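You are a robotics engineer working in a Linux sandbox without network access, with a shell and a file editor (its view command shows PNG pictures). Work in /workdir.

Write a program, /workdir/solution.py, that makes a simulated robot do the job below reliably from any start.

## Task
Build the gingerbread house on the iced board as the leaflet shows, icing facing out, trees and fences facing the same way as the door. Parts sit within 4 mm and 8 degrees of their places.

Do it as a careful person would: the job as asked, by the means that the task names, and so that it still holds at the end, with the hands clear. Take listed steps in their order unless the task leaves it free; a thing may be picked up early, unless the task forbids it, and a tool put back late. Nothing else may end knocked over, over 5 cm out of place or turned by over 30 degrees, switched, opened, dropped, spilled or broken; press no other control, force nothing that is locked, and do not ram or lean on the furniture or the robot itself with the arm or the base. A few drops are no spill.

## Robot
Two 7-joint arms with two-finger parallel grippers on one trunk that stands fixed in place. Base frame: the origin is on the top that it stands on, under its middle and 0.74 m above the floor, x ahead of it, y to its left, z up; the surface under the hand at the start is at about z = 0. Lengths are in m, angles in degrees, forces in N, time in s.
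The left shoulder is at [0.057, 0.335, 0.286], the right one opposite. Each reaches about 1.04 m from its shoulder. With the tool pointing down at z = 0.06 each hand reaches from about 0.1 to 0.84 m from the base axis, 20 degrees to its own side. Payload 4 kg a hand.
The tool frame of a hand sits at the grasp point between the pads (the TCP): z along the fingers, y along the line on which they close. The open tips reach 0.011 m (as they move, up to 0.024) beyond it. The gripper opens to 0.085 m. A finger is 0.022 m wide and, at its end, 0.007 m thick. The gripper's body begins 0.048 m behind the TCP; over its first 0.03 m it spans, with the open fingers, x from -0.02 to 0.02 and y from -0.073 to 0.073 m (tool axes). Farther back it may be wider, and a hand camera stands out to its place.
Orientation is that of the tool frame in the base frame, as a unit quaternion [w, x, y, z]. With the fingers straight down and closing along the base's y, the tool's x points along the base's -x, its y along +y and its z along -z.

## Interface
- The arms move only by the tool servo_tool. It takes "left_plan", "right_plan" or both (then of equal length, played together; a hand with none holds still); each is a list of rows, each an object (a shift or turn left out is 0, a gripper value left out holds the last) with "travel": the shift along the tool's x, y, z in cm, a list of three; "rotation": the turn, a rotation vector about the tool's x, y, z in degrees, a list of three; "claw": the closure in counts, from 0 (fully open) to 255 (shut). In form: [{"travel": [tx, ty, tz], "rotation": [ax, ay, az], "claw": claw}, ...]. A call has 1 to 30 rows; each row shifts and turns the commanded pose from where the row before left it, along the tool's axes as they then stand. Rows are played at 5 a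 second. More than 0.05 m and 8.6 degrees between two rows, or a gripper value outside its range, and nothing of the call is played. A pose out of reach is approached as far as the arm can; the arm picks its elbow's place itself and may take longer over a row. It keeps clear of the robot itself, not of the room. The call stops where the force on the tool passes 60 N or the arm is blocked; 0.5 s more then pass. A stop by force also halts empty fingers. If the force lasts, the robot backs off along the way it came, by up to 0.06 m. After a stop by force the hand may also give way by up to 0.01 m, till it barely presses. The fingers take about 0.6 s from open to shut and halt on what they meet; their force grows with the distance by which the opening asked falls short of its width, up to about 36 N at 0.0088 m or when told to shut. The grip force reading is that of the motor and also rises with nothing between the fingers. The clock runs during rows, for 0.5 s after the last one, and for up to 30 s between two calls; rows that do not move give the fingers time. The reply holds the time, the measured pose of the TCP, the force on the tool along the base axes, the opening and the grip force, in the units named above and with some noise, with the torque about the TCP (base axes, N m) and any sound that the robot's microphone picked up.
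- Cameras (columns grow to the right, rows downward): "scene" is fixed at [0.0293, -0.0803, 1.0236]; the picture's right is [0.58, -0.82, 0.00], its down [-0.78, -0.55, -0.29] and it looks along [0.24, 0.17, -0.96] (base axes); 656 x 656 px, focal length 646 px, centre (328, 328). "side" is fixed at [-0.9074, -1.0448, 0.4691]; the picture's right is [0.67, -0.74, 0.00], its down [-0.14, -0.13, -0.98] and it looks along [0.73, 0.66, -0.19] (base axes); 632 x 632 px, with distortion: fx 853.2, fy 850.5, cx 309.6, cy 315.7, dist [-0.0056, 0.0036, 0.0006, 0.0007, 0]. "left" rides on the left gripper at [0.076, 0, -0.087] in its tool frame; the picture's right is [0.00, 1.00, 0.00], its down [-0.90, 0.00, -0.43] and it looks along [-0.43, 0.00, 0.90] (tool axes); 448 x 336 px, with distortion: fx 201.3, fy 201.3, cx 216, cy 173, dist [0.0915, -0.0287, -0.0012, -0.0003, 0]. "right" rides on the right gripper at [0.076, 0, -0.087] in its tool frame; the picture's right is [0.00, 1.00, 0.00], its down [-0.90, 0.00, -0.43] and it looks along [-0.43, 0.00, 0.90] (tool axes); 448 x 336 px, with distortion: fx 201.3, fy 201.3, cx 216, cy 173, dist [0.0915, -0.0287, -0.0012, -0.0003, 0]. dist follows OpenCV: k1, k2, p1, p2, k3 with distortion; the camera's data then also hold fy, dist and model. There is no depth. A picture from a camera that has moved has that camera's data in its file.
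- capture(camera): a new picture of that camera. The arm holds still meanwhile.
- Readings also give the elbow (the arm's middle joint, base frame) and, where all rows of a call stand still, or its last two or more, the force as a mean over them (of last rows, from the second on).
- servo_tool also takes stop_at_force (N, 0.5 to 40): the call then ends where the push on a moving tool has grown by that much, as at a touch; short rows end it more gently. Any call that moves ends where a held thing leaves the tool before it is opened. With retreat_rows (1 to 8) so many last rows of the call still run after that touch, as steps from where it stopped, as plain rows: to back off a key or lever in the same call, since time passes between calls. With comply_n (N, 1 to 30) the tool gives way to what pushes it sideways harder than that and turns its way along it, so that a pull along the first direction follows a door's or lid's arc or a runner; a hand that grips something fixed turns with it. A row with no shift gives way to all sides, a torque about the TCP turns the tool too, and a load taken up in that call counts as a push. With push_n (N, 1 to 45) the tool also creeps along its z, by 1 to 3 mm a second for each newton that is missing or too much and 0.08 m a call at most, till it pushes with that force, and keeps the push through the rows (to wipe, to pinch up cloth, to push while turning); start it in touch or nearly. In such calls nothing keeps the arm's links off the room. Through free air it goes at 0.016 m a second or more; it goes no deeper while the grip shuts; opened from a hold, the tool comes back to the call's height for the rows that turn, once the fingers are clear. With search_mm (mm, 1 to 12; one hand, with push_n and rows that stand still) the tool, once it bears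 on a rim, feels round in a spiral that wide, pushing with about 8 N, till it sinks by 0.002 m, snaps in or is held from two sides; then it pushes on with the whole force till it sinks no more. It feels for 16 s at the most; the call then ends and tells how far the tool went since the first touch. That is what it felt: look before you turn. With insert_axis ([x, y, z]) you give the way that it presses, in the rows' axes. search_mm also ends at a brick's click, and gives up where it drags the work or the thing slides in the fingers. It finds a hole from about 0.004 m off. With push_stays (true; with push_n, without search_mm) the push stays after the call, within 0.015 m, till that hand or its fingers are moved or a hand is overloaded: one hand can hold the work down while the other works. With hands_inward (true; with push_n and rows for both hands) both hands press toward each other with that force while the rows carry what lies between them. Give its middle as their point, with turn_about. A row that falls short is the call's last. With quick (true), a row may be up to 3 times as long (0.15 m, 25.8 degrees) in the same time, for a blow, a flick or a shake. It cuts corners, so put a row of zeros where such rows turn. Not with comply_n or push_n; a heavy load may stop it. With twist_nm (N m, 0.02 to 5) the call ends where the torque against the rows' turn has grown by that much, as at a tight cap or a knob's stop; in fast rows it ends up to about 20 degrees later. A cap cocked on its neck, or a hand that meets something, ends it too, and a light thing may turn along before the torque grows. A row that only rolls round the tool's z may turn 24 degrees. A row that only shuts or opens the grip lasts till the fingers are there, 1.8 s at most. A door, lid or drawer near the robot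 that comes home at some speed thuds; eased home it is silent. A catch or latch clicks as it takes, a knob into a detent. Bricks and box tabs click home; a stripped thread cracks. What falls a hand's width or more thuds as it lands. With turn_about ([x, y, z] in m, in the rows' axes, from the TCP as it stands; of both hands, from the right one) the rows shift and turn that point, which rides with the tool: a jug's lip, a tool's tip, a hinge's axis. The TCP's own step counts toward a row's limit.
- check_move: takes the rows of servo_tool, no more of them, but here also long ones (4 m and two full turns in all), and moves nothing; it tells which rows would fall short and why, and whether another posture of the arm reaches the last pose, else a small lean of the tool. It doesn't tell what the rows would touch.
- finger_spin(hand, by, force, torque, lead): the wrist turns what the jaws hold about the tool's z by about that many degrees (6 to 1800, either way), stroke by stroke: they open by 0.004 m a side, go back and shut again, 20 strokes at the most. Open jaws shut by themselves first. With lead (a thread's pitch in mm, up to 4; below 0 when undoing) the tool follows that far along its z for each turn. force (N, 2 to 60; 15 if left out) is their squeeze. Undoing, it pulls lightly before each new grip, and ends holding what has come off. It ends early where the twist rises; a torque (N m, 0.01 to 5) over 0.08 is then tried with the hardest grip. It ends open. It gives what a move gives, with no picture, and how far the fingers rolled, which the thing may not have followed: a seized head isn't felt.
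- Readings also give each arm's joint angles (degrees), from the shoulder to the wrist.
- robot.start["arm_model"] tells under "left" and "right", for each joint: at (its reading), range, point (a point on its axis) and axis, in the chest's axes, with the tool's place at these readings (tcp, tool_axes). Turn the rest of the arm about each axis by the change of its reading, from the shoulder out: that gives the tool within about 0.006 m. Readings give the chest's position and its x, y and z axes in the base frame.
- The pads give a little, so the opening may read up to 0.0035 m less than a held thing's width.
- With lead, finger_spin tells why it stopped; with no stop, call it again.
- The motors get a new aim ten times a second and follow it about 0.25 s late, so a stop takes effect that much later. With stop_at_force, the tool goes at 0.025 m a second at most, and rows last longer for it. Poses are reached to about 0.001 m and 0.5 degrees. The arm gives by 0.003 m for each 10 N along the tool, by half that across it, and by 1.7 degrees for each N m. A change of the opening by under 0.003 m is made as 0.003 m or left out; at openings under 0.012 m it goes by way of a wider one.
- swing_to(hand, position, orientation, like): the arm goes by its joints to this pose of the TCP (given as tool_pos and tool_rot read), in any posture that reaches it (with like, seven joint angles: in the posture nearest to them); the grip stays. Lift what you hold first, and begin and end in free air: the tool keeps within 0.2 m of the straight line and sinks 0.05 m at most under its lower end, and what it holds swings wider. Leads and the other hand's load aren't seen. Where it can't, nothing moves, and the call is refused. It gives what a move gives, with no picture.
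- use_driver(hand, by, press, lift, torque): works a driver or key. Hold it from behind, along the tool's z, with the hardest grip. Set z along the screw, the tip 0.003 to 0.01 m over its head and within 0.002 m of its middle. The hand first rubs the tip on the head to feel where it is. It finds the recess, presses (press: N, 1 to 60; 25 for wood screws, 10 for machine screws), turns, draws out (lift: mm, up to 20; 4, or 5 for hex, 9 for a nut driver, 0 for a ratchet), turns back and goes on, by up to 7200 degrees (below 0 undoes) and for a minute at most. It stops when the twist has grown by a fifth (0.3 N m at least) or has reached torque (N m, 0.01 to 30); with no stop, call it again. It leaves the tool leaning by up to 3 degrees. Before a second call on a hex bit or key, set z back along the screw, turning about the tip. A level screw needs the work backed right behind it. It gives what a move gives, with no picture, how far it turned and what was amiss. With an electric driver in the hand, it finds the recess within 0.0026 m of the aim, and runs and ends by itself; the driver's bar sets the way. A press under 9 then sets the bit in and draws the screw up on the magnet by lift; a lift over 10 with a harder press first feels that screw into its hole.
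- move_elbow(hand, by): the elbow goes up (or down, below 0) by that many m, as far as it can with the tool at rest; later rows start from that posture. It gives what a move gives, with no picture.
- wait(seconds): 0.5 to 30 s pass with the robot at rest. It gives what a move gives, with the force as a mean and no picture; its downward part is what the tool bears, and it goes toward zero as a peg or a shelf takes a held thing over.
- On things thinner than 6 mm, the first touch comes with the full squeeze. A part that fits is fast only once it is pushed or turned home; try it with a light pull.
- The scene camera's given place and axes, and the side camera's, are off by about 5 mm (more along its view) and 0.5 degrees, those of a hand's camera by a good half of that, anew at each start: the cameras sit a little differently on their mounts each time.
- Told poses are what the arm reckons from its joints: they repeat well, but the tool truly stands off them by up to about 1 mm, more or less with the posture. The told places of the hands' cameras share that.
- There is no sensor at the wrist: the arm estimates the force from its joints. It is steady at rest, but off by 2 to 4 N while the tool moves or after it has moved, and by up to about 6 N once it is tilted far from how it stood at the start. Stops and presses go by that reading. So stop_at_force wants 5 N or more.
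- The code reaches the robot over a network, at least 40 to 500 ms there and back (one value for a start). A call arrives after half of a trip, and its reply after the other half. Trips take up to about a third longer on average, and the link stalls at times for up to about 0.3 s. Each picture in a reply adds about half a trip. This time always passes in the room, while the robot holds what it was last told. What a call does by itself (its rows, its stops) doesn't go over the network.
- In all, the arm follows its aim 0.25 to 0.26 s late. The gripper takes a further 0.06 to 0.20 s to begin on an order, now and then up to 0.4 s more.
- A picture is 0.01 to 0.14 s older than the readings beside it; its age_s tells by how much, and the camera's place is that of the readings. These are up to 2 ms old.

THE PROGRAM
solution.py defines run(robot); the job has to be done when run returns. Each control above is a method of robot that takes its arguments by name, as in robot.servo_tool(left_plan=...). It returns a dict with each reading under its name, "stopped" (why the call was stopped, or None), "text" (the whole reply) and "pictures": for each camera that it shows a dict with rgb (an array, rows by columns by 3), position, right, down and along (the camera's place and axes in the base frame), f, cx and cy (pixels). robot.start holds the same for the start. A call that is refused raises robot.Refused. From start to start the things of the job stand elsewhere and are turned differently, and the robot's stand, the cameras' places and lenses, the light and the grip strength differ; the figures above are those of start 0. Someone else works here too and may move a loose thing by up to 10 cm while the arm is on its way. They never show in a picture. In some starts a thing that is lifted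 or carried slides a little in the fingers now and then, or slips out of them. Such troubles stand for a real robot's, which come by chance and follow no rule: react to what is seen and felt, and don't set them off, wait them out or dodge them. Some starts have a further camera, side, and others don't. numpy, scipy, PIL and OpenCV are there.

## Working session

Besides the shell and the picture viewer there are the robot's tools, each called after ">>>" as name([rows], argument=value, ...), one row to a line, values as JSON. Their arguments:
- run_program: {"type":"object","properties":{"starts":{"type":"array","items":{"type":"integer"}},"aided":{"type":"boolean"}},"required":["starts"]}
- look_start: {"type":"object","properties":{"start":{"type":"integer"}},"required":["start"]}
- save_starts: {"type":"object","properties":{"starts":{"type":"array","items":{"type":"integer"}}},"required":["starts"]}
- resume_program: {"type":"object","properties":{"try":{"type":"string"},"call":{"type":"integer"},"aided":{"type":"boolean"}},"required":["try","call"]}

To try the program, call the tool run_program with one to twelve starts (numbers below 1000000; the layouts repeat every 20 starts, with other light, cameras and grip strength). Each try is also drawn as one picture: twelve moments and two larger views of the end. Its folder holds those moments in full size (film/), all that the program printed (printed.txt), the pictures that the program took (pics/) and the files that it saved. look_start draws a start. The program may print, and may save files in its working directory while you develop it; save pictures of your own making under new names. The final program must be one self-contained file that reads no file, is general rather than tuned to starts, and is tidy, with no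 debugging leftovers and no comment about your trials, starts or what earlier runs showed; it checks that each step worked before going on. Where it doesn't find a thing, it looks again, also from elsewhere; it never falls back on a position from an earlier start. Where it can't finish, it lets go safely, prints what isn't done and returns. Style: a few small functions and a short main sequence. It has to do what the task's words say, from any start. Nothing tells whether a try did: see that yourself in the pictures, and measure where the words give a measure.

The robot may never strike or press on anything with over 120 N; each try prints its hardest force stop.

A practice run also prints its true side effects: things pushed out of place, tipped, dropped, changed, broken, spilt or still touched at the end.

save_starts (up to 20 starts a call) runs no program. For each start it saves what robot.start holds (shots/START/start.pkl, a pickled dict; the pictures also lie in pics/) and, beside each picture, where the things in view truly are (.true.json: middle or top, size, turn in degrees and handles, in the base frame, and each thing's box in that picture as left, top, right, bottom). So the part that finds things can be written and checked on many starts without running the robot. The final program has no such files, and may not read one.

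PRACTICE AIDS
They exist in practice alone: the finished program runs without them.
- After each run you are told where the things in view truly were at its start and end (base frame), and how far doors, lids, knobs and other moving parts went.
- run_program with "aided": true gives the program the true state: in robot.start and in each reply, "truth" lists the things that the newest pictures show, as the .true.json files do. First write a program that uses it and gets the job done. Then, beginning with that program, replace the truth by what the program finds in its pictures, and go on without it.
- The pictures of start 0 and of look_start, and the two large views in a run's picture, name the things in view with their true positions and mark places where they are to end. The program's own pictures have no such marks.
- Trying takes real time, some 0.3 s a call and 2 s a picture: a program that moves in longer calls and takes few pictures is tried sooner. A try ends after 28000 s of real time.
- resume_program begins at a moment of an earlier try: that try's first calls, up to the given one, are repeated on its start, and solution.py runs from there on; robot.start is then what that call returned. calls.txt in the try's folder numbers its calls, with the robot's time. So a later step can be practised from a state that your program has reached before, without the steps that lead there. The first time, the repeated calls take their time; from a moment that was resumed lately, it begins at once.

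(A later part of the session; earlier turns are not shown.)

```bash
cd /workdir; sed -n 80,157p runs/076_start134/say.txt | cut -c1-230
```

```text
 238 #130 p42   board [-0.3  0.2  0. ] ypr [-0. -0. -0.] [('320/320', '[ 0.  0. -0.] ypr [ 0.  -0.  -0.1]'), ('40/40', '[-0.1 -1.2 -0.2] ypr [-0.  0. -0.]')]
 238 #130 p42   regard gable [-0.  -0.4 -0.4] ypr [-0.1  0.5 -0.2] 178/194 
 238 #130 p42   PLACED window gable 0.5 mm 0.3 deg [ 0.1 -0.1 -0.4] ypr [-0.2  0.1 -0.2]
 238 #130 p42   PLACED window gable 0.5 mm 0.3 deg [ 0.1 -0.1 -0.4] ypr [-0.2  0.1 -0.2]
 238 #130 p42   TRUE 
 238 #130 p42 STEP left wall
 260 #139 p43   refit wall [ 0.4 -3.9 -0. ] ypr [ 4.5 -0.   0. ] 70/79 
 260 #139 p43   face False icing 0.34 red 0.00
 260 #139 p43   PLACED left wall 160.0 mm 95.5 deg [  -2.7 -160.    -1. ] ypr [95.5 -0.  -0. ]
 260 #139 p43   plan right cost 6.7 tilt 0 [ 0.   0.  60.9] ypr [180.   0. 180.] [61. 55.  1. 55. -1. 70. 33.] [ 49.  35.  -7.  88.   5.  57. -33.]
 289 #149 p44   refit wall [ 0.9 -0.   0. ] ypr [ 0.1 -0.   0. ] 76/79 
 292 #150 p44     [around] [-0.2  0.4  0.3] ypr [ 0.2 -0.1 -0. ] F=[0.6, 1.1, 1.7] gap=22.6 grip=0.1
 294 #153 p44     pinch 0.0006666666666666666 0.007 3.5
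 294 #153 p44     [shut] [-0.3  0.5  0.4] ypr [ 0.2 -0.1 -0. ] F=[0.6, 1.1, 1.9] gap=7.0 grip=3.5
 296 #154 p44     [lifted] [-0.5  0.3 -0.2] ypr [ 0.2 -0.1 -0. ] F=[-0.6, 1.8, 0.1] gap=6.6 grip=4.0
 303 #157 p44     [entry] [ 0.5 -0.1 -0.2] ypr [-0.2 -0.1  0.2] F=[0.4, 1.3, 1.1] gap=6.6 grip=3.2
 316 #161 p44   watch [ 0.07  0.22 -0.01] [-34.  52. -31. 103. -40.  58. -89.]
 316 #163 p46   board [ 0.2  0.  -0. ] ypr [-0. -0.  0.] [('190/190', '[ 0.  -0.  -0.3] ypr [-0. -0.  0.]'), ('147/148', '[0.2 0.8 0.2] ypr [-0.  -0.1  0. ]')]
 316 #163 p46   regard wall [1.3 0.9 1.6] ypr [ 0.   0.1 -0. ] 115/122 
 316 #163 p46     at [ 0.6  0.8 86.8] ypr [25.3 -0.  -0.2] F [0.4, 1.3, 1.1] grip 3.2
 321 #166 p48   board [ 2.4  0.2 -0. ] ypr [-0.7 -0.   0. ] [('140/141', '[ 0. -0. -0.] ypr [0. 0. 0.]'), ('69/69', '[-0.   0.8  0. ] ypr [-0.1 -0.1  0.1]')]
 321 #166 p48   regard wall [-2.5  0.1 -0.4] ypr [ 0.   1.8 -0. ] 90/98 
 321 #166 p48     at [-2.3 -5.  18.7] ypr [ 0.8  2.2 -0.4] F [-0.9, 3.5, 3.2] grip 4.9
 324 #170 p48     [poised] [ 0.  -0.5 -0.6] ypr [-0.1 -0.1  0.1] F=[-1.1, 2.5, 1.8] gap=7.0 grip=4.1
 325 #171 p48     [in] [ 0.4  0.7 -2.1] ypr [ 0. -0. -0.] F=[0.1, 1.5, 6.8] gap=6.6 grip=4.2
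 325 #173 p50   board [ 4.1 -0.2 -0. ] ypr [-1.2 -0.   0. ] [('112/118', '[ 0.  -0.  -0.2] ypr [0. 0. 0.]'), ('73/73', '[-0.   1.1  0.1] ypr [-0.1 -0.1  0. ]')]
 325 #173 p50   regard wall [-0.1  0.7  2.3] ypr [-0.  0. -0.] 61/66 
 325 #173 p50     at [-0.4 -3.  11.7] ypr [1.1 0.  0. ] F [0.1, 1.5, 6.8] grip 4.2
 325 #173 p50   MISSED
 326 #174 p50   !! right stopped in row 1 (right hand): the held thing left the tool; the commanded pose is now the measured one []
 326 #174 p50 TROUBLE the right arm was stopped: stopped in row 1 (right hand): the held thing left the tool; the commanded pose is now the measured one
 344 #183 p50     [open] [ 0.2  0.3 -0.5] ypr [-0.  0. -0.] F=[-0.2, 0.6, 1.5] gap=12.9 grip=0.1
 444 #228 p65 board [325.3  22.9  19.2] ypr [-93.3  -0.    0. ] 2779/2780
 444 #228 p65   found roof slab [153.4 215.1   0.7] ypr [-174.3   -0.     0. ] 0.85 
 444 #228 p65   found roof slab [214.8 365.9   0.5] ypr [171.9  -0.1  -0.1] 0.82 
 444 #228 p65   found wall [367.9 230.9   7. ] ypr [-85.7  -0.1  -0. ] 0.90 
 444 #228 p65   found wall [358.3 369.4   6. ] ypr [-86.  -0.   0.] 0.83 
 444 #228 p65   found fence [ 297.  -293.5    6.3] ypr [-90.8  -0.   -0. ] 0.88 
 444 #228 p65   found fence [ 298.2 -193.8    6.3] ypr [89.2 -0.   0. ] 0.79 
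 444 #228 p65   found tree [ 357.5 -241.8    6. ] ypr [-90.4   0.    0.1] 0.78 
 444 #228 p65   found tree [ 358.2 -165.7    6. ] ypr [-90.   -0.    0.1] 0.74 
 444 #228 p65   found chimney [119.5  89.1   0.1] ypr [105.7  -0.   -0.1] 0.80 
 444 #228 p65   found lollipop [ 134.2 -154.8    4.8] ypr [170.   82.1  -4.7] 0.82 
 483 #232 p66   refit wall [-0.  -0.  -0.2] ypr [-0.3 -0.  -0. ] 116/148 
 483 #232 p66   face True icing 0.35 red 0.00
 483 #232 p66   PLACED left wall 168.7 mm 97.6 deg [   4.5 -168.7   -0.2] ypr [97.6 -0.1 -0. ]
 483 #232 p66   plan right cost 0.8 tilt 0 [-0.   0.  60.9] ypr [180.   0. 180.] [62. 55.  1. 55. -1. 70. 34.] [ 48.  34.  -7.  90.   5.  57. -34.]
 507 #242 p67   refit wall [0.3 0.1 0. ] ypr [-0.4 -0.  -0. ] 69/78 
 510 #243 p67     [around] [-0.9  0.3  0.4] ypr [ 0.  -0.  -0.1] F=[-0.3, 1.7, 2.3] gap=22.6 grip=0.2
 512 #246 p67     pinch 0.0006666666666666666 0.007 0.1
 514 #248 p67     pinch 0.0006666666666666666 0.007 1.3
 516 #250 p67     pinch 0.0006666666666666666 0.007 2.5
 516 #250 p67     [shut] [-0.9  0.4  0.6] ypr [ 0.  -0.  -0.1] F=[-0.2, 1.9, 2.5] gap=7.0 grip=2.5
 518 #251 p67     [lifted] [-0.4  0.3  0.1] ypr [ 0.   0.1 -0.2] F=[0.6, 0.4, 1.5] gap=6.6 grip=3.0
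 524 #254 p67     [entry] [-0.1  0.8  0.3] ypr [-0.   0.1 -0.1] F=[-0.5, 1.7, 2.0] gap=6.6 grip=2.6
 536 #257 p67   watch [ 0.07  0.23 -0.01] [-34.  52. -31. 103. -40.  58. -89.]
 536 #259 p69   board [ 0.3  0.2 -0. ] ypr [ 0. -0. -0.] [('192/192', '[ 0.  -0.  -0.3] ypr [-0.  0. -0.]'), ('157/160', '[0.3 0.8 0.2] ypr [-0.  -0.2  0.1]')]
 536 #259 p69   regard wall [0.4 0.5 1.4] ypr [ 0.  -0.1 -0. ] 114/126 
 536 #259 p69     at [-0.1  1.3 86.1] ypr [25.   0.   0.1] F [-0.5, 1.7, 2.0] grip 2.6
 541 #262 p71   board [ 0.  -0.2 -0. ] ypr [ 0. -0.  0.] [('135/137', '[ 0.  -0.  -0.1] ypr [ 0. -0.  0.]'), ('79/80', '[0.  1.  0.2] ypr [-0.1 -0.1  0. ]')]
 541 #262 p71   regard wall [-0.2  1.1 -0.6] ypr [ 0.  -0.1 -0. ] 78/94 
 541 #262 p71     at [-0.8 -0.1 17.1] ypr [ 0.2 -0.2 -0. ] F [-1.1, 1.5, 1.7] grip 2.5
 544 #266 p71     [poised] [0.5 0.4 0. ] ypr [-0.2 -0.2  0. ] F=[0.1, 1.7, 1.9] gap=6.6 grip=3.0
 545 #267 p71     [in] [0.4 0.4 0.1] ypr [-0.2 -0.2  0. ] F=[-1.1, 1.5, 2.3] gap=6.6 grip=2.5
 545 #269 p73   board [-0.1 -0.1  0. ] ypr [ 0. -0.  0.] [('123/123', '[ 0. -0.  0.] ypr [ 0. -0.  0.]'), ('78/79', '[0.1 1.1 0.3] ypr [-0.1 -0.1  0. ]')]
 545 #269 p73   regard wall [ 0.3  0.7 -0.1] ypr [ 0.  -0.2 -0. ] 68/68 
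 545 #269 p73     at [-0.2 -0.1  7.7] ypr [ 0.2 -0.4 -0. ] F [-1.1, 1.5, 2.3] grip 2.5
 546 #270 p73     [seated] [-0.3  0.3  0.1] ypr [-0.2 -0.  -0.1] F=[0.1, 0.8, 1.5] gap=6.6 grip=2.6
 546 #272 p75   board [-0.2 -0.1  0. ] ypr [-0. -0.  0.] [('112/113', '[ 0.  -0.   0.1] ypr [-0. -0.  0.]'), ('78/79', '[0.2 1.3 0.3] ypr [-0.1 -0.1  0. ]')]
 546 #272 p75   regard wall [0.1 0.4 0.2] ypr [ 0.  -0.1 -0. ] 65/66 
 546 #272 p75     at [ 0.3 -0.2  0.4] ypr [0.2 0.1 0.1] F [0.1, 0.8, 1.5] grip 2.6
 548 #273 p75     [open] [-0.2  0.2 -0.1] ypr [-0.2 -0.  -0.1] F=[0.2, 0.8, 1.8] gap=12.9 grip=0.1
 549 #276 p77   board [-0.1  0.1 -0. ] ypr [-0. -0.  0.] [('159/159', '[ 0.  -0.  -0.2] ypr [0. 0. 0.]'), ('78/79', '[0.2 1.2 0.3] ypr [-0.1 -0.1  0. ]')]
 549 #276 p77   regard wall [-0.2  1.3 -0.7] ypr [0.6 0.2 0.5] 100/104 
 549 #276 p77   PLACED left wall 0.9 mm 1.0 deg [ 0.2  1.2 -0.3] ypr [0.8 0.2 0.6]
 549 #276 p77   PLACED left wall 0.9 mm 1.0 deg [ 0.2  1.2 -0.3] ypr [0.8 0.2 0.6]
 549 #276 p77   TRUE 
 549 #276 p77 STEP right wall
```

>>> run_program(starts=[180,181,182,183,184,185,186,187])

```text
start 180: the program ran to its end; ended at 1356 s after 736 calls; force stops 0; side effects: none; picture: runs/077_start180/film.png
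truly, at the start (base frame, m): iced board middle [0.346, 0.009, 0.009], turned -92.0 degrees; door gable middle [0.467, 0.25, 0.059], turned -86.0 degrees; window gable middle [0.458, 0.39, 0.059], turned -86.0 degrees; gingerbread wall middle [0.398, 0.386, 0.038], turned -86.0 degrees; biscuit tree middle [0.42, -0.169, 0.041], turned -115.0 degrees; biscuit fence middle [0.353, -0.169, 0.025], turned -115.0 degrees; gingerbread wall middle [0.407, 0.247, 0.038], turned -86.0 degrees; biscuit tree middle [0.387, -0.238, 0.041], turned -115.0 degrees; biscuit fence middle [0.311, -0.26, 0.025], turned -115.0 degrees; red lollipop middle [0.184, -0.1, 0.008], turned 176.0 degrees; roof slab middle [0.218, 0.361, 0.012], turned -126.0 degrees; roof slab middle [0.193, 0.206, 0.012], turned -164.0 degrees; biscuit chimney middle [0.487, -0.165, 0.019], turned -147.0 degrees; biscuit rack middle [0.433, 0.318, 0.009], turned -86.0 degrees; biscuit rack middle [0.359, -0.227, 0.009], turned -115.0 degrees; gingerbread leaflet middle [0.629, 0.02, 0.133], turned -90.0 degrees
truly, at the end (base frame, m): iced board middle [0.346, 0.009, 0.009], turned -93.0 degrees; door gable middle [0.336, 0.01, 0.059], turned -93.0 degrees; window gable middle [0.427, 0.006, 0.059], turned 87.0 degrees; gingerbread wall middle [0.379, -0.033, 0.038], turned -3.0 degrees; biscuit tree middle [0.298, 0.077, 0.041], turned -92.0 degrees; biscuit fence middle [0.255, 0.066, 0.025], turned -93.0 degrees; gingerbread wall middle [0.383, 0.049, 0.038], turned 177.0 degrees; biscuit tree middle [0.292, -0.054, 0.041], turned -93.0 degrees; biscuit fence middle [0.251, -0.038, 0.025], turned -92.0 degrees; red lollipop middle [0.293, -0.014, 0.04], turned 57.0 degrees; roof slab middle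 [0.38, -0.026, 0.098], turned 87.0 degrees; roof slab middle [0.383, 0.042, 0.098], turned 87.0 degrees; biscuit chimney middle [0.382, 0.008, 0.128], turned -93.0 degrees; piston rod middle [0.275, -0.49, 0.05], turned -90.0 degrees; white piston middle [0.275, -0.73, 0.014], turned -90.0 degrees; press foot middle [0.365, -0.62, 0.013], turned -90.0 degrees
right roof slab: the roof slab is not where it was
The house is built.

start 181: the program ran to its end; ended at 1273 s after 669 calls; force stops 0; side effects: none; picture: runs/077_start181/film.png
truly, at the start (base frame, m): iced board middle [0.239, -0.138, 0.009], turned -88.0 degrees; door gable middle [0.371, 0.052, 0.059], turned -94.0 degrees; window gable middle [0.381, 0.192, 0.059], turned -94.0 degrees; gingerbread wall middle [0.321, 0.196, 0.038], turned -94.0 degrees; biscuit tree middle [0.289, -0.318, 0.041], turned -85.0 degrees; biscuit fence middle [0.232, -0.352, 0.025], turned -85.0 degrees; gingerbread wall middle [0.311, 0.056, 0.038], turned -94.0 degrees; biscuit tree middle [0.296, -0.394, 0.041], turned -85.0 degrees; biscuit fence middle [0.241, -0.451, 0.025], turned -85.0 degrees; red lollipop middle [0.393, -0.328, 0.008], turned -68.0 degrees; roof slab middle [0.056, 0.182, 0.012], turned -15.0 degrees; roof slab middle [0.184, 0.031, 0.012], turned -77.0 degrees; biscuit chimney middle [0.404, -0.4, 0.019], turned -86.0 degrees; gingerbread leaflet middle [0.529, -0.13, 0.133], turned -90.0 degrees; biscuit rack middle [0.346, 0.124, 0.009], turned -94.0 degrees; chilled dough log middle [0.315, -0.55, 0.04], turned -90.0 degrees
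truly, at the end (base frame, m): iced board middle [0.239, -0.138, 0.009], turned -88.0 degrees; door gable middle [0.229, -0.138, 0.059], turned -89.0 degrees; window gable middle [0.319, -0.136, 0.059], turned 92.0 degrees; gingerbread wall middle [0.275, -0.178, 0.038], turned 2.0 degrees; biscuit tree middle [0.185, -0.074, 0.041], turned -88.0 degrees; biscuit fence middle [0.143, -0.088, 0.025], turned -88.0 degrees; gingerbread wall middle [0.273, -0.095, 0.038], turned -178.0 degrees; biscuit tree middle [0.189, -0.205, 0.041], turned -88.0 degrees; biscuit fence middle [0.147, -0.192, 0.025], turned -88.0 degrees; red lollipop middle [0.188, -0.165, 0.04], turned 46.0 degrees; roof slab middle [0.275, -0.171, 0.098], turned 91.0 degrees; roof slab middle [0.272, -0.102, 0.098], turned -89.0 degrees; biscuit chimney middle [0.273, -0.137, 0.128], turned -89.0 degrees; piston rod middle [0.175, -0.64, 0.05], turned -90.0 degrees; star disc middle [0.175, -0.568, 0.033], turned -90.0 degrees; clear barrel middle [0.315, -0.64, 0.05], turned -90.0 degrees
The house is built.

start 182: the program ran to its end; ended at 1509 s after 773 calls; force stops 0; side effects: none; picture: runs/077_start182/film.png
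truly, at the start (base frame, m): iced board middle [0.228, -0.131, 0.009], turned -97.0 degrees; door gable middle [0.353, 0.076, 0.059], turned -96.0 degrees; window gable middle [0.367, 0.216, 0.059], turned -96.0 degrees; gingerbread wall middle [0.307, 0.222, 0.038], turned -96.0 degrees; biscuit tree middle [0.297, -0.314, 0.041], turned -102.0 degrees; biscuit fence middle [0.233, -0.33, 0.025], turned -102.0 degrees; gingerbread wall middle [0.293, 0.082, 0.038], turned -96.0 degrees; biscuit tree middle [0.282, -0.389, 0.041], turned -102.0 degrees; biscuit fence middle [0.213, -0.428, 0.025], turned -102.0 degrees; red lollipop middle [0.429, -0.382, 0.008], turned 82.0 degrees; roof slab middle [0.157, 0.186, 0.012], turned -88.0 degrees; roof slab middle [0.169, 0.042, 0.012], turned -83.0 degrees; biscuit chimney middle [0.056, -0.204, 0.019], turned 21.0 degrees; gingerbread leaflet middle [0.519, -0.117, 0.133], turned -92.0 degrees; biscuit rack middle [0.33, 0.149, 0.009], turned -96.0 degrees; biscuit rack middle [0.252, -0.385, 0.009], turned -102.0 degrees
truly, at the end (base frame, m): iced board middle [0.228, -0.131, 0.009], turned -97.0 degrees; door gable middle [0.218, -0.129, 0.059], turned -97.0 degrees; window gable middle [0.307, -0.141, 0.059], turned 83.0 degrees; gingerbread wall middle [0.257, -0.177, 0.038], turned -7.0 degrees; biscuit tree middle [0.185, -0.059, 0.041], turned -97.0 degrees; biscuit fence middle [0.141, -0.067, 0.025], turned -97.0 degrees; gingerbread wall middle [0.268, -0.094, 0.038], turned 173.0 degrees; biscuit tree middle [0.168, -0.19, 0.041], turned -97.0 degrees; biscuit fence middle [0.128, -0.17, 0.025], turned -97.0 degrees; red lollipop middle [0.173, -0.15, 0.04], turned 54.0 degrees; roof slab middle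 [0.258, -0.169, 0.098], turned -98.0 degrees; roof slab middle [0.267, -0.101, 0.098], turned -98.0 degrees; biscuit chimney middle [0.263, -0.135, 0.128], turned 82.0 degrees; piston rod middle [0.175, -0.64, 0.05], turned -90.0 degrees; star disc middle [0.175, -0.568, 0.033], turned -90.0 degrees; clear barrel middle [0.315, -0.64, 0.05], turned -90.0 degrees
The house is built.

start 183: the program ran to its end; ended at 1213 s after 654 calls; force stops 0; side effects: none; picture: runs/077_start183/film.png
truly, at the start (base frame, m): iced board middle [0.357, -0.027, 0.009], turned -92.0 degrees; door gable middle [0.468, 0.205, 0.059], turned -95.0 degrees; window gable middle [0.48, 0.344, 0.059], turned -95.0 degrees; gingerbread wall middle [0.42, 0.35, 0.038], turned -95.0 degrees; biscuit tree middle [0.415, -0.182, 0.041], turned -90.0 degrees; biscuit fence middle [0.355, -0.21, 0.025], turned -90.0 degrees; gingerbread wall middle [0.409, 0.21, 0.038], turned -95.0 degrees; biscuit tree middle [0.415, -0.258, 0.041], turned -90.0 degrees; biscuit fence middle [0.355, -0.31, 0.025], turned -90.0 degrees; red lollipop middle [0.542, -0.375, 0.008], turned -109.0 degrees; roof slab middle [0.24, 0.293, 0.012], turned 66.0 degrees; roof slab middle [0.265, 0.158, 0.012], turned -57.0 degrees; biscuit chimney middle [0.23, -0.242, 0.019], turned -150.0 degrees; biscuit rack middle [0.444, 0.277, 0.009], turned -95.0 degrees; biscuit rack middle [0.385, -0.26, 0.009], turned -90.0 degrees; gingerbread leaflet middle [0.629, -0.03, 0.133], turned -90.0 degrees
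truly, at the end (base frame, m): iced board middle [0.357, -0.028, 0.009], turned -92.0 degrees; door gable middle [0.347, -0.027, 0.059], turned -92.0 degrees; window gable middle [0.437, -0.031, 0.059], turned 88.0 degrees; gingerbread wall middle [0.39, -0.07, 0.038], turned -2.0 degrees; biscuit tree middle [0.307, 0.04, 0.041], turned -92.0 degrees; biscuit fence middle [0.265, 0.028, 0.025], turned -92.0 degrees; gingerbread wall middle [0.393, 0.013, 0.038], turned 178.0 degrees; biscuit tree middle [0.302, -0.092, 0.041], turned -92.0 degrees; biscuit fence middle [0.261, -0.076, 0.025], turned -92.0 degrees; red lollipop middle [0.304, -0.052, 0.04], turned 57.0 degrees; roof slab middle [0.391, -0.063, 0.098], turned 88.0 degrees; roof slab middle [0.392, 0.005, 0.098], turned -92.0 degrees; biscuit chimney middle [0.392, -0.029, 0.128], turned -92.0 degrees; piston rod middle [0.275, -0.54, 0.05], turned -90.0 degrees; star disc middle [0.275, -0.468, 0.033], turned -90.0 degrees; parts holder middle [0.275, -0.5, 0.016], turned -90.0 degrees
The house is built.

start 184: the program ran to its end; ended at 1461 s after 767 calls; force stops 0; side effects: none; picture: runs/077_start184/film.png
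truly, at the start (base frame, m): iced board middle [0.391, -0.034, 0.009], turned -85.0 degrees; door gable middle [0.404, 0.189, 0.059], turned -90.0 degrees; window gable middle [0.403, 0.329, 0.059], turned -90.0 degrees; gingerbread wall middle [0.343, 0.328, 0.038], turned -90.0 degrees; biscuit tree middle [0.381, -0.213, 0.041], turned -85.0 degrees; biscuit fence middle [0.324, -0.246, 0.025], turned -85.0 degrees; gingerbread wall middle [0.344, 0.188, 0.038], turned -90.0 degrees; biscuit tree middle [0.388, -0.289, 0.041], turned -85.0 degrees; biscuit fence middle [0.332, -0.346, 0.025], turned -85.0 degrees; red lollipop middle [0.513, -0.325, 0.008], turned 113.0 degrees; roof slab middle [0.242, 0.359, 0.012], turned -156.0 degrees; roof slab middle [0.23, 0.174, 0.012], turned 136.0 degrees; biscuit chimney middle [0.183, -0.325, 0.019], turned 82.0 degrees; gingerbread leaflet middle [0.629, -0.03, 0.133], turned -90.0 degrees; biscuit rack middle [0.374, 0.258, 0.009], turned -90.0 degrees; biscuit rack middle [0.358, -0.294, 0.009], turned -85.0 degrees
truly, at the end (base frame, m): iced board middle [0.391, -0.035, 0.009], turned -85.0 degrees; door gable middle [0.381, -0.035, 0.059], turned -85.0 degrees; window gable middle [0.471, -0.027, 0.059], turned 95.0 degrees; gingerbread wall middle [0.431, -0.073, 0.038], turned 5.0 degrees; biscuit tree middle [0.334, 0.026, 0.041], turned -85.0 degrees; biscuit fence middle [0.293, 0.009, 0.025], turned -85.0 degrees; gingerbread wall middle [0.422, 0.01, 0.038], turned -174.0 degrees; biscuit tree middle [0.346, -0.105, 0.041], turned -84.0 degrees; biscuit fence middle [0.302, -0.095, 0.025], turned -85.0 degrees; red lollipop middle [0.342, -0.065, 0.04], turned 66.0 degrees; roof slab middle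 [0.43, -0.065, 0.098], turned -85.0 degrees; roof slab middle [0.423, 0.003, 0.098], turned 95.0 degrees; biscuit chimney middle [0.426, -0.031, 0.128], turned 95.0 degrees; piston rod middle [0.275, -0.54, 0.05], turned -90.0 degrees; star disc middle [0.275, -0.468, 0.033], turned -90.0 degrees; parts holder middle [0.275, -0.5, 0.016], turned -90.0 degrees
right roof slab: the roof slab is not where it was
The house is built.

start 185: the program ran to its end; ended at 1210 s after 693 calls; force stops 0; side effects: none; picture: runs/077_start185/film.png
truly, at the start (base frame, m): iced board middle [0.365, -0.03, 0.009], turned -90.0 degrees; door gable middle [0.462, 0.175, 0.059], turned -92.0 degrees; window gable middle [0.467, 0.315, 0.059], turned -92.0 degrees; gingerbread wall middle [0.407, 0.317, 0.038], turned -92.0 degrees; biscuit tree middle [0.34, -0.177, 0.041], turned -59.0 degrees; biscuit fence middle [0.303, -0.232, 0.025], turned -59.0 degrees; gingerbread wall middle [0.402, 0.177, 0.038], turned -92.0 degrees; biscuit tree middle [0.379, -0.242, 0.041], turned -59.0 degrees; biscuit fence middle [0.355, -0.318, 0.025], turned -59.0 degrees; red lollipop middle [0.488, -0.24, 0.008], turned -14.0 degrees; roof slab middle [0.142, 0.198, 0.012], turned 145.0 degrees; roof slab middle [0.284, 0.14, 0.012], turned -91.0 degrees; biscuit chimney middle [0.196, -0.148, 0.019], turned -137.0 degrees; gingerbread leaflet middle [0.629, -0.03, 0.133], turned -90.0 degrees; biscuit rack middle [0.354, -0.26, 0.009], turned -59.0 degrees; biscuit rack middle [0.435, 0.246, 0.009], turned -92.0 degrees
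truly, at the end (base frame, m): iced board middle [0.365, -0.03, 0.009], turned -90.0 degrees; door gable middle [0.355, -0.029, 0.059], turned -90.0 degrees; window gable middle [0.445, -0.03, 0.059], turned 90.0 degrees; gingerbread wall middle [0.401, -0.071, 0.038], turned 0.0 degrees; biscuit tree middle [0.313, 0.036, 0.041], turned -90.0 degrees; biscuit fence middle [0.271, 0.023, 0.025], turned -90.0 degrees; gingerbread wall middle [0.4, 0.012, 0.038], turned -180.0 degrees; biscuit tree middle [0.313, -0.096, 0.041], turned -90.0 degrees; biscuit fence middle [0.271, -0.081, 0.025], turned -90.0 degrees; red lollipop middle [0.313, -0.056, 0.04], turned 56.0 degrees; roof slab middle [0.401, -0.064, 0.098], turned -90.0 degrees; roof slab middle [0.4, 0.005, 0.098], turned -91.0 degrees; biscuit chimney middle [0.4, -0.03, 0.128], turned -90.0 degrees; piston rod middle [0.275, -0.54, 0.05], turned -90.0 degrees; star disc middle [0.275, -0.468, 0.033], turned -90.0 degrees; parts holder middle [0.275, -0.5, 0.016], turned -90.0 degrees
The house is built.

start 186: the program ran to its end; ended at 1748 s after 714 calls; force stops 0; side effects: none; picture: runs/077_start186/film.png
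truly, at the start (base frame, m): iced board middle [0.4, -0.019, 0.009], turned -88.0 degrees; door gable middle [0.468, 0.196, 0.059], turned -94.0 degrees; window gable middle [0.478, 0.336, 0.059], turned -94.0 degrees; gingerbread wall middle [0.418, 0.34, 0.038], turned -94.0 degrees; biscuit tree middle [0.39, -0.171, 0.041], turned -83.0 degrees; biscuit fence middle [0.334, -0.206, 0.025], turned -83.0 degrees; gingerbread wall middle [0.408, 0.2, 0.038], turned -94.0 degrees; biscuit tree middle [0.4, -0.246, 0.041], turned -83.0 degrees; biscuit fence middle [0.347, -0.305, 0.025], turned -83.0 degrees; red lollipop middle [0.515, -0.367, 0.008], turned -70.0 degrees; roof slab middle [0.208, 0.293, 0.012], turned 158.0 degrees; roof slab middle [0.275, 0.15, 0.012], turned -93.0 degrees; biscuit chimney middle [0.224, -0.209, 0.019], turned 50.0 degrees; biscuit rack middle [0.37, -0.252, 0.009], turned -83.0 degrees; gingerbread leaflet middle [0.628, 0.01, 0.133], turned -90.0 degrees; biscuit rack middle [0.443, 0.268, 0.009], turned -94.0 degrees
truly, at the end (base frame, m): iced board middle [0.4, -0.019, 0.009], turned -88.0 degrees; door gable middle [0.387, -0.019, 0.059], turned -88.0 degrees; window gable middle [0.48, -0.016, 0.059], turned 92.0 degrees; gingerbread wall middle [0.436, -0.057, 0.038], turned 2.0 degrees; biscuit tree middle [0.39, -0.171, 0.041], turned -83.0 degrees; biscuit fence middle [0.334, -0.206, 0.025], turned -83.0 degrees; gingerbread wall middle [0.434, 0.023, 0.038], turned -178.0 degrees; biscuit tree middle [0.4, -0.246, 0.041], turned -83.0 degrees; biscuit fence middle [0.347, -0.305, 0.025], turned -83.0 degrees; red lollipop middle [0.515, -0.367, 0.008], turned -70.0 degrees; roof slab middle [0.437, -0.052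, 0.098], turned 92.0 degrees; roof slab middle [0.451, -0.139, 0.025], turned -132.0 degrees; biscuit chimney middle [0.437, -0.004, 0.034], turned 150.0 degrees; piston rod middle [0.275, -0.54, 0.05], turned -90.0 degrees; star disc middle [0.275, -0.468, 0.033], turned -90.0 degrees; parts holder middle [0.275, -0.5, 0.016], turned -90.0 degrees
left roof slab: the roof slab is not where it was
chimney: the chimney is not to be seen where it should be
chimney: no chimney is to be found
chimney: no chimney is to be found
chimney: no chimney is to be found
chimney: no chimney is to be found
chimney: no chimney is to be found
Not done: chimney, left tree, right tree, lollipop, left fence, right fence

start 187: the program ran to its end; ended at 1608 s after 753 calls; force stops 0; side effects: none; picture: runs/077_start187/film.png
truly, at the start (base frame, m): iced board middle [0.35, 0.03, 0.009], turned -88.0 degrees; door gable middle [0.371, 0.221, 0.059], turned -101.0 degrees; window gable middle [0.399, 0.358, 0.059], turned -101.0 degrees; gingerbread wall middle [0.34, 0.37, 0.038], turned -101.0 degrees; biscuit tree middle [0.389, -0.113, 0.041], turned -84.0 degrees; biscuit fence middle [0.333, -0.147, 0.025], turned -84.0 degrees; gingerbread wall middle [0.313, 0.233, 0.038], turned -101.0 degrees; biscuit tree middle [0.397, -0.188, 0.041], turned -84.0 degrees; biscuit fence middle [0.343, -0.247, 0.025], turned -84.0 degrees; red lollipop middle [0.111, -0.09, 0.008], turned 142.0 degrees; roof slab middle [0.198, 0.38, 0.012], turned -83.0 degrees; roof slab middle [0.062, 0.119, 0.012], turned 96.0 degrees; biscuit chimney middle [0.143, -0.237, 0.019], turned -171.0 degrees; gingerbread leaflet middle [0.579, 0.067, 0.133], turned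 -91.0 degrees; biscuit rack middle [0.368, -0.194, 0.009], turned -84.0 degrees; biscuit rack middle [0.356, 0.295, 0.009], turned -101.0 degrees
truly, at the end (base frame, m): iced board middle [0.35, 0.029, 0.009], turned -88.0 degrees; door gable middle [0.34, 0.03, 0.059], turned -89.0 degrees; window gable middle [0.43, 0.032, 0.059], turned 92.0 degrees; gingerbread wall middle [0.386, -0.011, 0.038], turned 2.0 degrees; biscuit tree middle [0.296, 0.093, 0.041], turned -88.0 degrees; biscuit fence middle [0.254, 0.079, 0.025], turned -88.0 degrees; gingerbread wall middle [0.384, 0.072, 0.038], turned -178.0 degrees; biscuit tree middle [0.3, -0.039, 0.041], turned -88.0 degrees; biscuit fence middle [0.257, -0.025, 0.025], turned -88.0 degrees; red lollipop middle [0.299, 0.002, 0.04], turned -119.0 degrees; roof slab middle [0.386, -0.004, 0.098], turned 91.0 degrees; roof slab middle [0.383, 0.065, 0.098], turned -89.0 degrees; biscuit chimney middle [0.385, 0.031, 0.128], turned -89.0 degrees; piston rod middle [0.225, -0.49, 0.05], turned -90.0 degrees; press foot middle [0.315, -0.62, 0.013], turned -90.0 degrees; white piston middle [0.225, -0.73, 0.014], turned -90.0 degrees
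lollipop: the right arm was stopped: stopped (right hand): the held thing left the tool; the commanded pose is now the measured one
The house is built.
```

View /workdir/runs/077_start186/film.png

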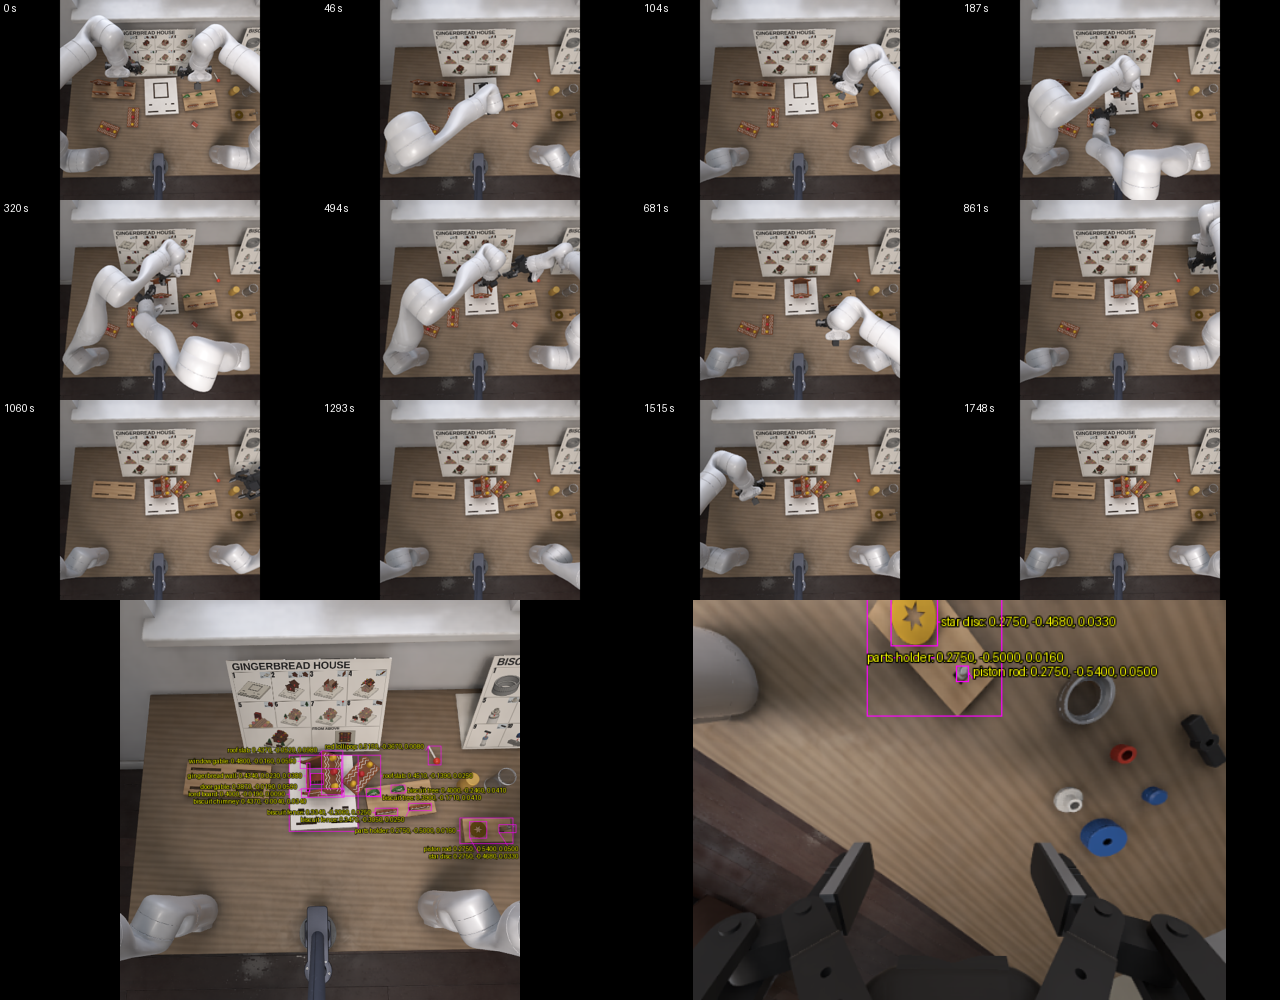

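```bash
cd /workdir/runs/077_start186; ls; ls pics | grep png | wc -l; ls pics | grep png | sed -n 80,150p | tr '\n' ' '; sed -n 1,5p calls.txt | cut -c1-300
```

```text
calls.txt
film
film.png
pics
printed.txt
solution.py
195
329_left.png 332_left.png 334_left.png 338_right.png 340_right.png 344_right.png 347_right.png 349_right.png 351_right.png 353_right.png 355_scene.png 360_left.png 368_right.png 407_right.png 408_left.png 410_right.png 411_left.png 418_right.png 419_left.png 422_right.png 423_left.png 454_left.png 461_right.png 497_right.png 498_left.png 500_right.png 501_left.png 507_right.png 508_left.png 511_right.png 512_left.png 518_right.png 527_left.png 545_left.png 546_right.png 548_left.png 549_right.png 554_left.png 555_right.png 558_left.png 559_right.png 571_left.png 574_left.png 578_left.png 580_left.png 582_left.png 584_left.png 586_left.png 591_right.png 594_right.png 596_right.png 598_right.png 600_right.png 602_right.png 604_right.png 606_scene.png 612_left.png 616_left.png 621_left.png 623_left.png 625_left.png 627_left.png 629_left.png 633_right.png 635_right.png 637_right.png 639_right.png 641_right.png 643_right.png 646_right.png 648_scene.png 1 1.4 s capture
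2 2.8 s servo_tool
3 4.0 s servo_tool
4 4.3 s capture
5 4.8 s capture
```

```bash
cd /workdir/dev; cat p6_work.py
```

```text
# ---------------------------------------------------------------- the work

SEARCH = [(0, 0), (0, 0), (0, 1.1), (0, -1.1), (1, 0), (-1, 0), (1, 1.5), (-1, -1.5), (-1, 1.5), (1, -1.5)]
STICK_SEARCH = [(0.75 * k ** 0.5 * np.cos(2.4 * k), 0.4 * k ** 0.5 * np.sin(2.4 * k)) for k in range(32)]


def choose(site, step):
    """The loose piece that suits a step, after a close look at it."""
    seat = (site.room.board.pose @ step.seat)[:3, 3]
    for piece in sorted((p for p in site.room.loose if p.shape is step.part), key=lambda p: norm(p.middle - seat)):
        if not piece.shape.flat:
            site.refit(piece, site.close_view(piece.middle, 0.24, 0, 12), 0.5)
            return piece
        if site.shows_door(piece) == step.door:
            return piece
    raise Trouble(f"no {step.name} is to be found")


def reach_for(site, step, piece):
    """Bring a hand over a piece in a way that suits the step, and tell that way."""
    for plan in islice(plans(site.arms, step, piece), 20):
        say("  plan", plan.arm.side, "cost %.1f" % plan.cost, "tilt %.0f" % tilt_of(piece.pose @ inv(plan.held)), show(plan.held), plan.q_pick.round(), plan.q_entry.round())  # DEV
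        plan.arm.clear_the_way()
        plan.arm.fingers(plan.gap)
        if plan.arm.travel(plan.above @ piece.pose @ inv(plan.held), plan.q_pick):
            return plan
    raise Trouble(f"no hand can take the {piece.shape.name}")


def feel_ground(plan, piece):
    """Correct a lying slab's height by touching down beside it, as finger tips that rub on the ground shut with a jerk."""
    arm = plan.arm
    arm.fingers(plan.width + 5 * MM)
    if arm.glide(shift(z=-10 * MM) @ arm.aim, step=MM, stop_at_force=6):
        say("  FELT %.1f" % ((arm.hand().bottom - piece.bottom) / MM), "piece z %.1f" % (piece.bottom / MM), show(arm.tool))  # DEV
        piece.pose = shift(z=arm.hand().bottom - piece.bottom) @ piece.pose
    arm.move(piece.pose @ inv(plan.held))
    state(arm, "felt")  # DEV


def take(site, step, piece):
    """Pick a piece up in a way that suits the step, and tell that way."""
    plan = reach_for(site, step, piece)
    arm, above = plan.arm, plan.above
    site.refit(piece, arm.look(), [0, 1, 0, 0, 0, 1] if piece.shape.flat else 0.8)
    grasp = piece.pose @ inv(plan.held)
    if arm.glide(above @ grasp, grasp, stop_at_force=9):
        site.room.bumps.append(grasp)
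        raise Trouble(f"the fingers met something beside the {piece.shape.name}")
    state(arm, "around")  # DEV
    if piece.shape is SLAB and plan.width > 0.03 and tilt_of(piece.pose) < 5:
        feel_ground(plan, piece)
    if piece.shape is LOLLIPOP:
        arm.fingers(plan.width - (9 if plan.width < 0.03 else 3) * MM)
    else:
        arm.pinch(plan.width)
    state(arm, "shut")  # DEV
    if not arm.holding() or abs(arm.gap - plan.width) > 2 * MM:
        raise Trouble(f"the fingers missed the {piece.shape.name}")
    arm.load, arm.source = Body(piece.shape, plan.held), (piece.pose, plan.q_pick)
    site.room.loose.remove(piece)
    arm.move(above @ arm.aim, step=0.008)
    state(arm, "lifted")  # DEV
    return plan


def let_go(arm):
    """Open the fingers a little, and for the lollipop as much more as there is room for; then draw them back."""
    piece, arm.load = Body(arm.load.shape, arm.tool @ arm.load.pose), None
    wider = [arm.gap + mm * MM for mm in (12, 10, 8) if piece.shape is LOLLIPOP]
    wider = [gap for gap in wider if distance_from(arm.room.bodies(), arm.outline([arm.tool], arm.q[None], gap)) > 0.4 * MM]
    arm.room.loose.append(piece)
    arm.fingers(max([opening(arm.gap), *wider]))
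    state(arm, "open")  # DEV
    depth = reach_of_tips(arm.gap) - carry(inv(arm.tool) @ piece.pose, piece.shape.skin)[:, 2].min()
    arm.move(arm.aim @ shift(z=-min(depth + 0.012, 0.06)), step=0.002 if piece.shape is LOLLIPOP else 0.012)
    return piece


def lay_down(arm, pose, q):
    """Set the load down at a pose away from the board; q: about the joint angles over it."""
    goal = pose @ inv(arm.load.pose)
    above = shift(z=0.04) @ goal
    if not arm.travel(above, arm.kin.solve(above[None], [q])[0][0]):
        raise Trouble(f"there is no way to lay the {arm.load.shape.name} down")
    arm.glide(shift(z=0.5 * MM) @ goal, stop_at_force=6)
    let_go(arm)


def tool_for(plan, offset):
    """The tool pose that has the load at this offset from its seat."""
    return plan.arm.room.board.pose @ plan.seat @ offset @ inv(plan.arm.load.pose)


def watch(plan):
    """Bring the other hand to where it best sees the load go in."""
    watcher = plan.arm.other
    watcher.fingers(OPEN)
    for tool, q in lookouts(plan, plan.arm.load):
        if watcher.travel(tool, q):
            say("  watch", (tool @ LENS)[:3, 3] - plan.arm.tool[:3, 3], q.round())  # DEV
            return
    say("  watch doubt 9.99")  # DEV


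def check_load(site, plan):
    """Measure how the load sits in the hand; tells how high its foot's higher end is over the seat."""
    arm, load = plan.arm, plan.arm.load
    if not arm.holding():
        raise Trouble(f"the {load.shape.name} has slipped out")
    if load.shape.flat:
        load.pose = plan.held @ motion(twist_of(inv(plan.held) @ load.pose) * [1, 0, 1, 0, 1, 0])
    pose = site.regard(arm, Body(load.shape, arm.tool @ load.pose), play_in_hand(load))
    load.pose, offset = inv(arm.tool) @ pose, inv(site.room.board.pose @ plan.seat) @ pose
    say("    at", show(offset), "F", arm.reply[arm.side + "_wrist_force"], "grip", arm.grip)  # DEV
    return carry(offset, load.shape.skin[load.shape.skin[:, 2] < MM])[:, 2].max()


def seat_load(site, plan, aside):
    """One go at bringing the load from just over its seat right down into it; tells whether it got there."""
    arm, sunk = plan.arm, plan.arm.load.shape.sunk
    poised, *dip = [tool_for(plan, aside @ T) for T in plan.way.dip]
    arm.settle(poised)
    state(arm, "poised")  # DEV
    ahead = shift(*(arm.aim - poised)[:3, 3])
    arm.glide(*[ahead @ T for T in dip], step=0.002, stop_at_force=7)
    state(arm, "in")  # DEV
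    if sunk and check_load(site, plan) > sunk - 1.8 * MM:
        return False
    for _ in range(2):
        offset = inv(site.room.board.pose @ plan.seat) @ arm.tool @ arm.load.pose
        level = motion(twist_of(offset) * [0, 0, 0, 0, -arm.load.shape.flat, 0])
        goal = tool_for(plan, shift(z=0.2 * MM - offset[2, 3]) @ offset @ level)
        arm.glide(goal @ inv(arm.tool) @ arm.aim, step=0.003, stop_at_force=7)
        state(arm, "seated")  # DEV
        if check_load(site, plan) < (2.2 if sunk else 3.2) * MM:
            return True
    return False


def lean_of(lollipop, seat):
    """How far the lollipop's ball is from where it belongs."""
    return carry(lollipop.pose, LOLLIPOP.ball) - carry(seat, LOLLIPOP.ball)


def leave(site, plan):
    """Let go of the seated load; tells how it then stands. A lollipop that tips in its hole is stood up again."""
    arm, tool = plan.arm, plan.arm.aim
    for goes_left in (3, 2, 1, 0):
        piece = let_go(arm)
        piece.pose = site.regard(arm, piece, spread(2, 3))
        seat = site.room.board.pose @ plan.seat
        if piece.shape is LOLLIPOP: say("  LEAN", carry(inv(seat) @ piece.pose, LOLLIPOP.ball) * 1000)  # DEV
        if piece.shape is not LOLLIPOP or not goes_left or not 2 * MM < norm(lean_of(piece, seat)) < 8 * MM:
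            return piece
        stand_up(arm, piece, seat, tool)


def stand_up(arm, lollipop, seat, tool):
    """Right the lollipop by its ball without drawing it out of its hole; tool: the pose in which it was held upright.

    The fingers right it along their line as they shut. Across that line the hand does, and only goes back from that pose.
    """
    across = unit(np.cross(tool[:3, 1], UP))
    lean = across * (across @ lean_of(lollipop, seat))
    back = lean * (lean @ tool[:3, 2] < 0)
    arm.move(shift(*back) @ tool, step=0.004, stop_at_force=6)
    arm.fingers(0.013)
    state(arm, "regripped")  # DEV
    arm.glide(shift(*back - lean) @ tool, step=0.002, stop_at_force=7)
    state(arm, "righted")  # DEV
    arm.room.loose.remove(lollipop)
    arm.load = Body(LOLLIPOP, inv(arm.tool) @ seat)


def put(site, plan):
    """Carry the load to its seat, watched by the other hand, and leave it there; tells how it then stands."""
    arm, part = plan.arm, plan.arm.load.shape
    if not arm.travel(tool_for(plan, plan.way.approach[0]), plan.q_entry):
        raise Trouble(f"there is no way for the {part.name}")
    state(arm, "entry")  # DEV
    watch(plan)
    check_load(site, plan)
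    arm.move(*[tool_for(plan, T) for T in plan.way.approach], stop_at_force=9)
    for x, y in STICK_SEARCH if part is LOLLIPOP else SEARCH:
        check_load(site, plan)
        if seat_load(site, plan, shift(x * MM, y * MM)):
            return leave(site, plan)
        say("  MISSED")  # DEV
        height = (inv(site.room.board.pose @ plan.seat) @ arm.tool @ arm.load.pose)[2, 3]
        arm.move(shift(z=part.sunk + 0.009 - height) @ arm.aim, tool_for(plan, plan.way.approach[-1]), step=0.006)
    raise Trouble(f"the {part.name} does not go into its place")


def sits(site, step, piece, strictly=True):
    """Whether a piece stands in the seat of a step: strictly, with a margin for errors of measurement.

    The lollipop is judged by its ball, which a lean shifts about twice as far as its middle.
    """
    seats = [site.room.board.pose @ step.seat @ turn("z", a) for a in step.turns]
    if step.part is LOLLIPOP:
        say("  PLACED lollipop", lean_of(piece, seats[0]) * 1000)  # DEV
        return norm(lean_of(piece, seats[0]) * [0.56, 0.56, 1]) < 4 * MM
    offset = min((inv(seat) @ piece.pose for seat in seats), key=lambda T: apart(np.eye(4), T)[1])
    distance, angle = norm(carry(offset, step.part.middle) - step.part.middle), apart(np.eye(4), offset)[1]
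    say("  PLACED", step.name, "%.1f mm %.1f deg" % (distance / MM, angle), show(offset))  # DEV
    return distance < 3.2 * MM and angle < 6 if strictly else distance < 4 * MM and angle < 8


def can_take(site, step, piece):
    return next(plans(site.arms, step, piece), None) is not None


def lay_aside(site, step, piece):
    """Lay a piece down where a hand can take it as the step needs it."""
    _, aside = min(islice(detours(site.arms, step, piece), 5), key=lambda found: found[0], default=(0, None))
    if not aside:
        raise Trouble(f"no hand can take the {step.part.name}")
    plan = take(site, aside, piece)
    lay_down(plan.arm, site.room.board.pose @ aside.seat, plan.q_entry)


def set_in_place(site, step, piece):
    """Bring a piece to its seat, and set it anew while it does not sit well and can be taken again."""
    for _ in range(3):
        piece = put(site, take(site, step, piece))
        if sits(site, step, piece) or not can_take(site, step, piece):
            break
    return piece


def carry_out(site, step, piece=None):
    """Do a step with this piece, or with one that suits it unless that is in its seat already."""
    if piece is None:
        piece = choose(site, step)
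        if sits(site, step, piece, strictly=False):
            return site.room.build_in(piece, step)
        if not can_take(site, step, piece):
            lay_aside(site, step, piece)
            piece = choose(site, step)
    piece = set_in_place(site, step, piece)
    if not sits(site, step, piece, strictly=False):
        raise Trouble(f"the {step.name} does not stay in its place")
    site.room.build_in(piece, step)


def clear_hands(site):
    """Put back what a hand still holds, and take both hands out of the way."""
    for arm in sorted(site.arms, key=lambda arm: arm.load is not None):
        if arm.load and arm.holding():
            arm.glide(shift(z=0.03) @ arm.aim, step=0.01)
            lay_down(arm, *arm.source)
        elif arm.load or arm.gap < 0.07:
            arm.load = None
            arm.fingers(opening(arm.gap))
            arm.glide(shift(z=0.05) @ arm.aim, step=0.012)
        arm.park()


def straighten(site, piece):
    """Set a leaning piece upright by closing the fingers loosely round it."""
    piece.pose = site.room.board.pose @ piece.step.seat
    plan = reach_for(site, piece.step, piece)
    arm, above = plan.arm, plan.arm.aim
    arm.fingers(0.04)
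    site.true_up([arm.look()], site.room.pieces())
    arm.move(piece.pose @ inv(plan.held), stop_at_force=6)
    for gap in (0.02, 0.013, plan.width + 1.3 * MM, 0.03):
        arm.fingers(gap)
        state(arm, "straighten")  # DEV
    arm.move(above)


def leans(piece):
    return piece.shape.flat and piece.shape is not WALL and np.radians(tilt_of(piece.pose)) * piece.shape.middle[2] > 2 * MM


def put_right(site, steps):
    """Look over what these steps have built: straighten what leans, and set anew what has left its place."""
    room = site.room
    for _ in range(3):
        for step in steps:
            if not any(piece.step is step for piece in room.built):
                carry_out(site, step)
        site.look_over()
        amiss = [p for p in room.built if leans(p) or not (p.shape.flat or sits(site, p.step, p))]
        amiss = [p for p in amiss if p not in site.lost and can_take(site, p.step, p)]
        if not site.lost + amiss:
            return
        say("  AMISS", [p.step.name for p in site.lost], [p.step.name for p in amiss])  # DEV
        for piece in amiss:
            if piece.shape.flat:
                straighten(site, piece)
            else:
                room.built.remove(piece)
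                room.loose.append(piece)
                carry_out(site, piece.step, piece)
        for piece in site.lost:
            find_again(site, piece)


def find_again(site, piece):
    """If a piece that is not seen in its place turns up elsewhere, bring it back."""
    room = site.room
    others = sum(other.shape is piece.shape for other in room.loose)
    room.built.remove(piece)
    site.survey(0.0)
    strays = [other for other in room.loose if other.shape is piece.shape and not overlap(other, piece)]
    if len(strays) > others:
        carry_out(site, piece.step)
    else:
        room.loose = [other for other in room.loose if not overlap(other, piece)]
        room.built.append(piece)


def attempt(site, name, action, *arguments):
    """Do something, looking round anew after each trouble; tells whether it is done."""
    for offset in (0.0, 0.03, -0.03, 0.015, -0.015, 0.045):
        try:
            if not site.surveyed:
                site.first_survey(offset)
            elif not site.up_to_date:
                clear_hands(site)
                site.survey(offset)
            site.up_to_date = True
            action(site, *arguments)
            return True
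        except (Trouble, site.robot.Refused) as trouble:
            print(f"{name}: {trouble}")
            say("TROUBLE", trouble)  # DEV
            site.up_to_date = False
    return False


def build(site, steps):
    for done, step in enumerate(steps):
        say("STEP", step.name)  # DEV
        save_state(site)  # DEV
        if step.name == "left roof slab":
            attempt(site, "gables", put_right, steps[:done])
        if not attempt(site, step.name, carry_out, step):
            return
        say("  TRUE", audit(site))  # DEV
    attempt(site, "house", put_right, steps)


def run(robot):
    robot = wrap(robot)  # DEV
    site, steps = Site(robot), leaflet_steps()
    begin(site, steps)  # DEV
    try:
        build(site, steps)
        clear_hands(site)
    except (Trouble, robot.Refused) as trouble:
        print(trouble)
    finally:  # DEV
        dump(site)  # DEV
    done = [p.step for p in site.room.built if p not in site.lost and sits(site, p.step, p, strictly=False)]
    undone = [step.name for step in steps if step not in done]
    print("Not done: " + ", ".join(undone) if undone else "The house is built.")
```

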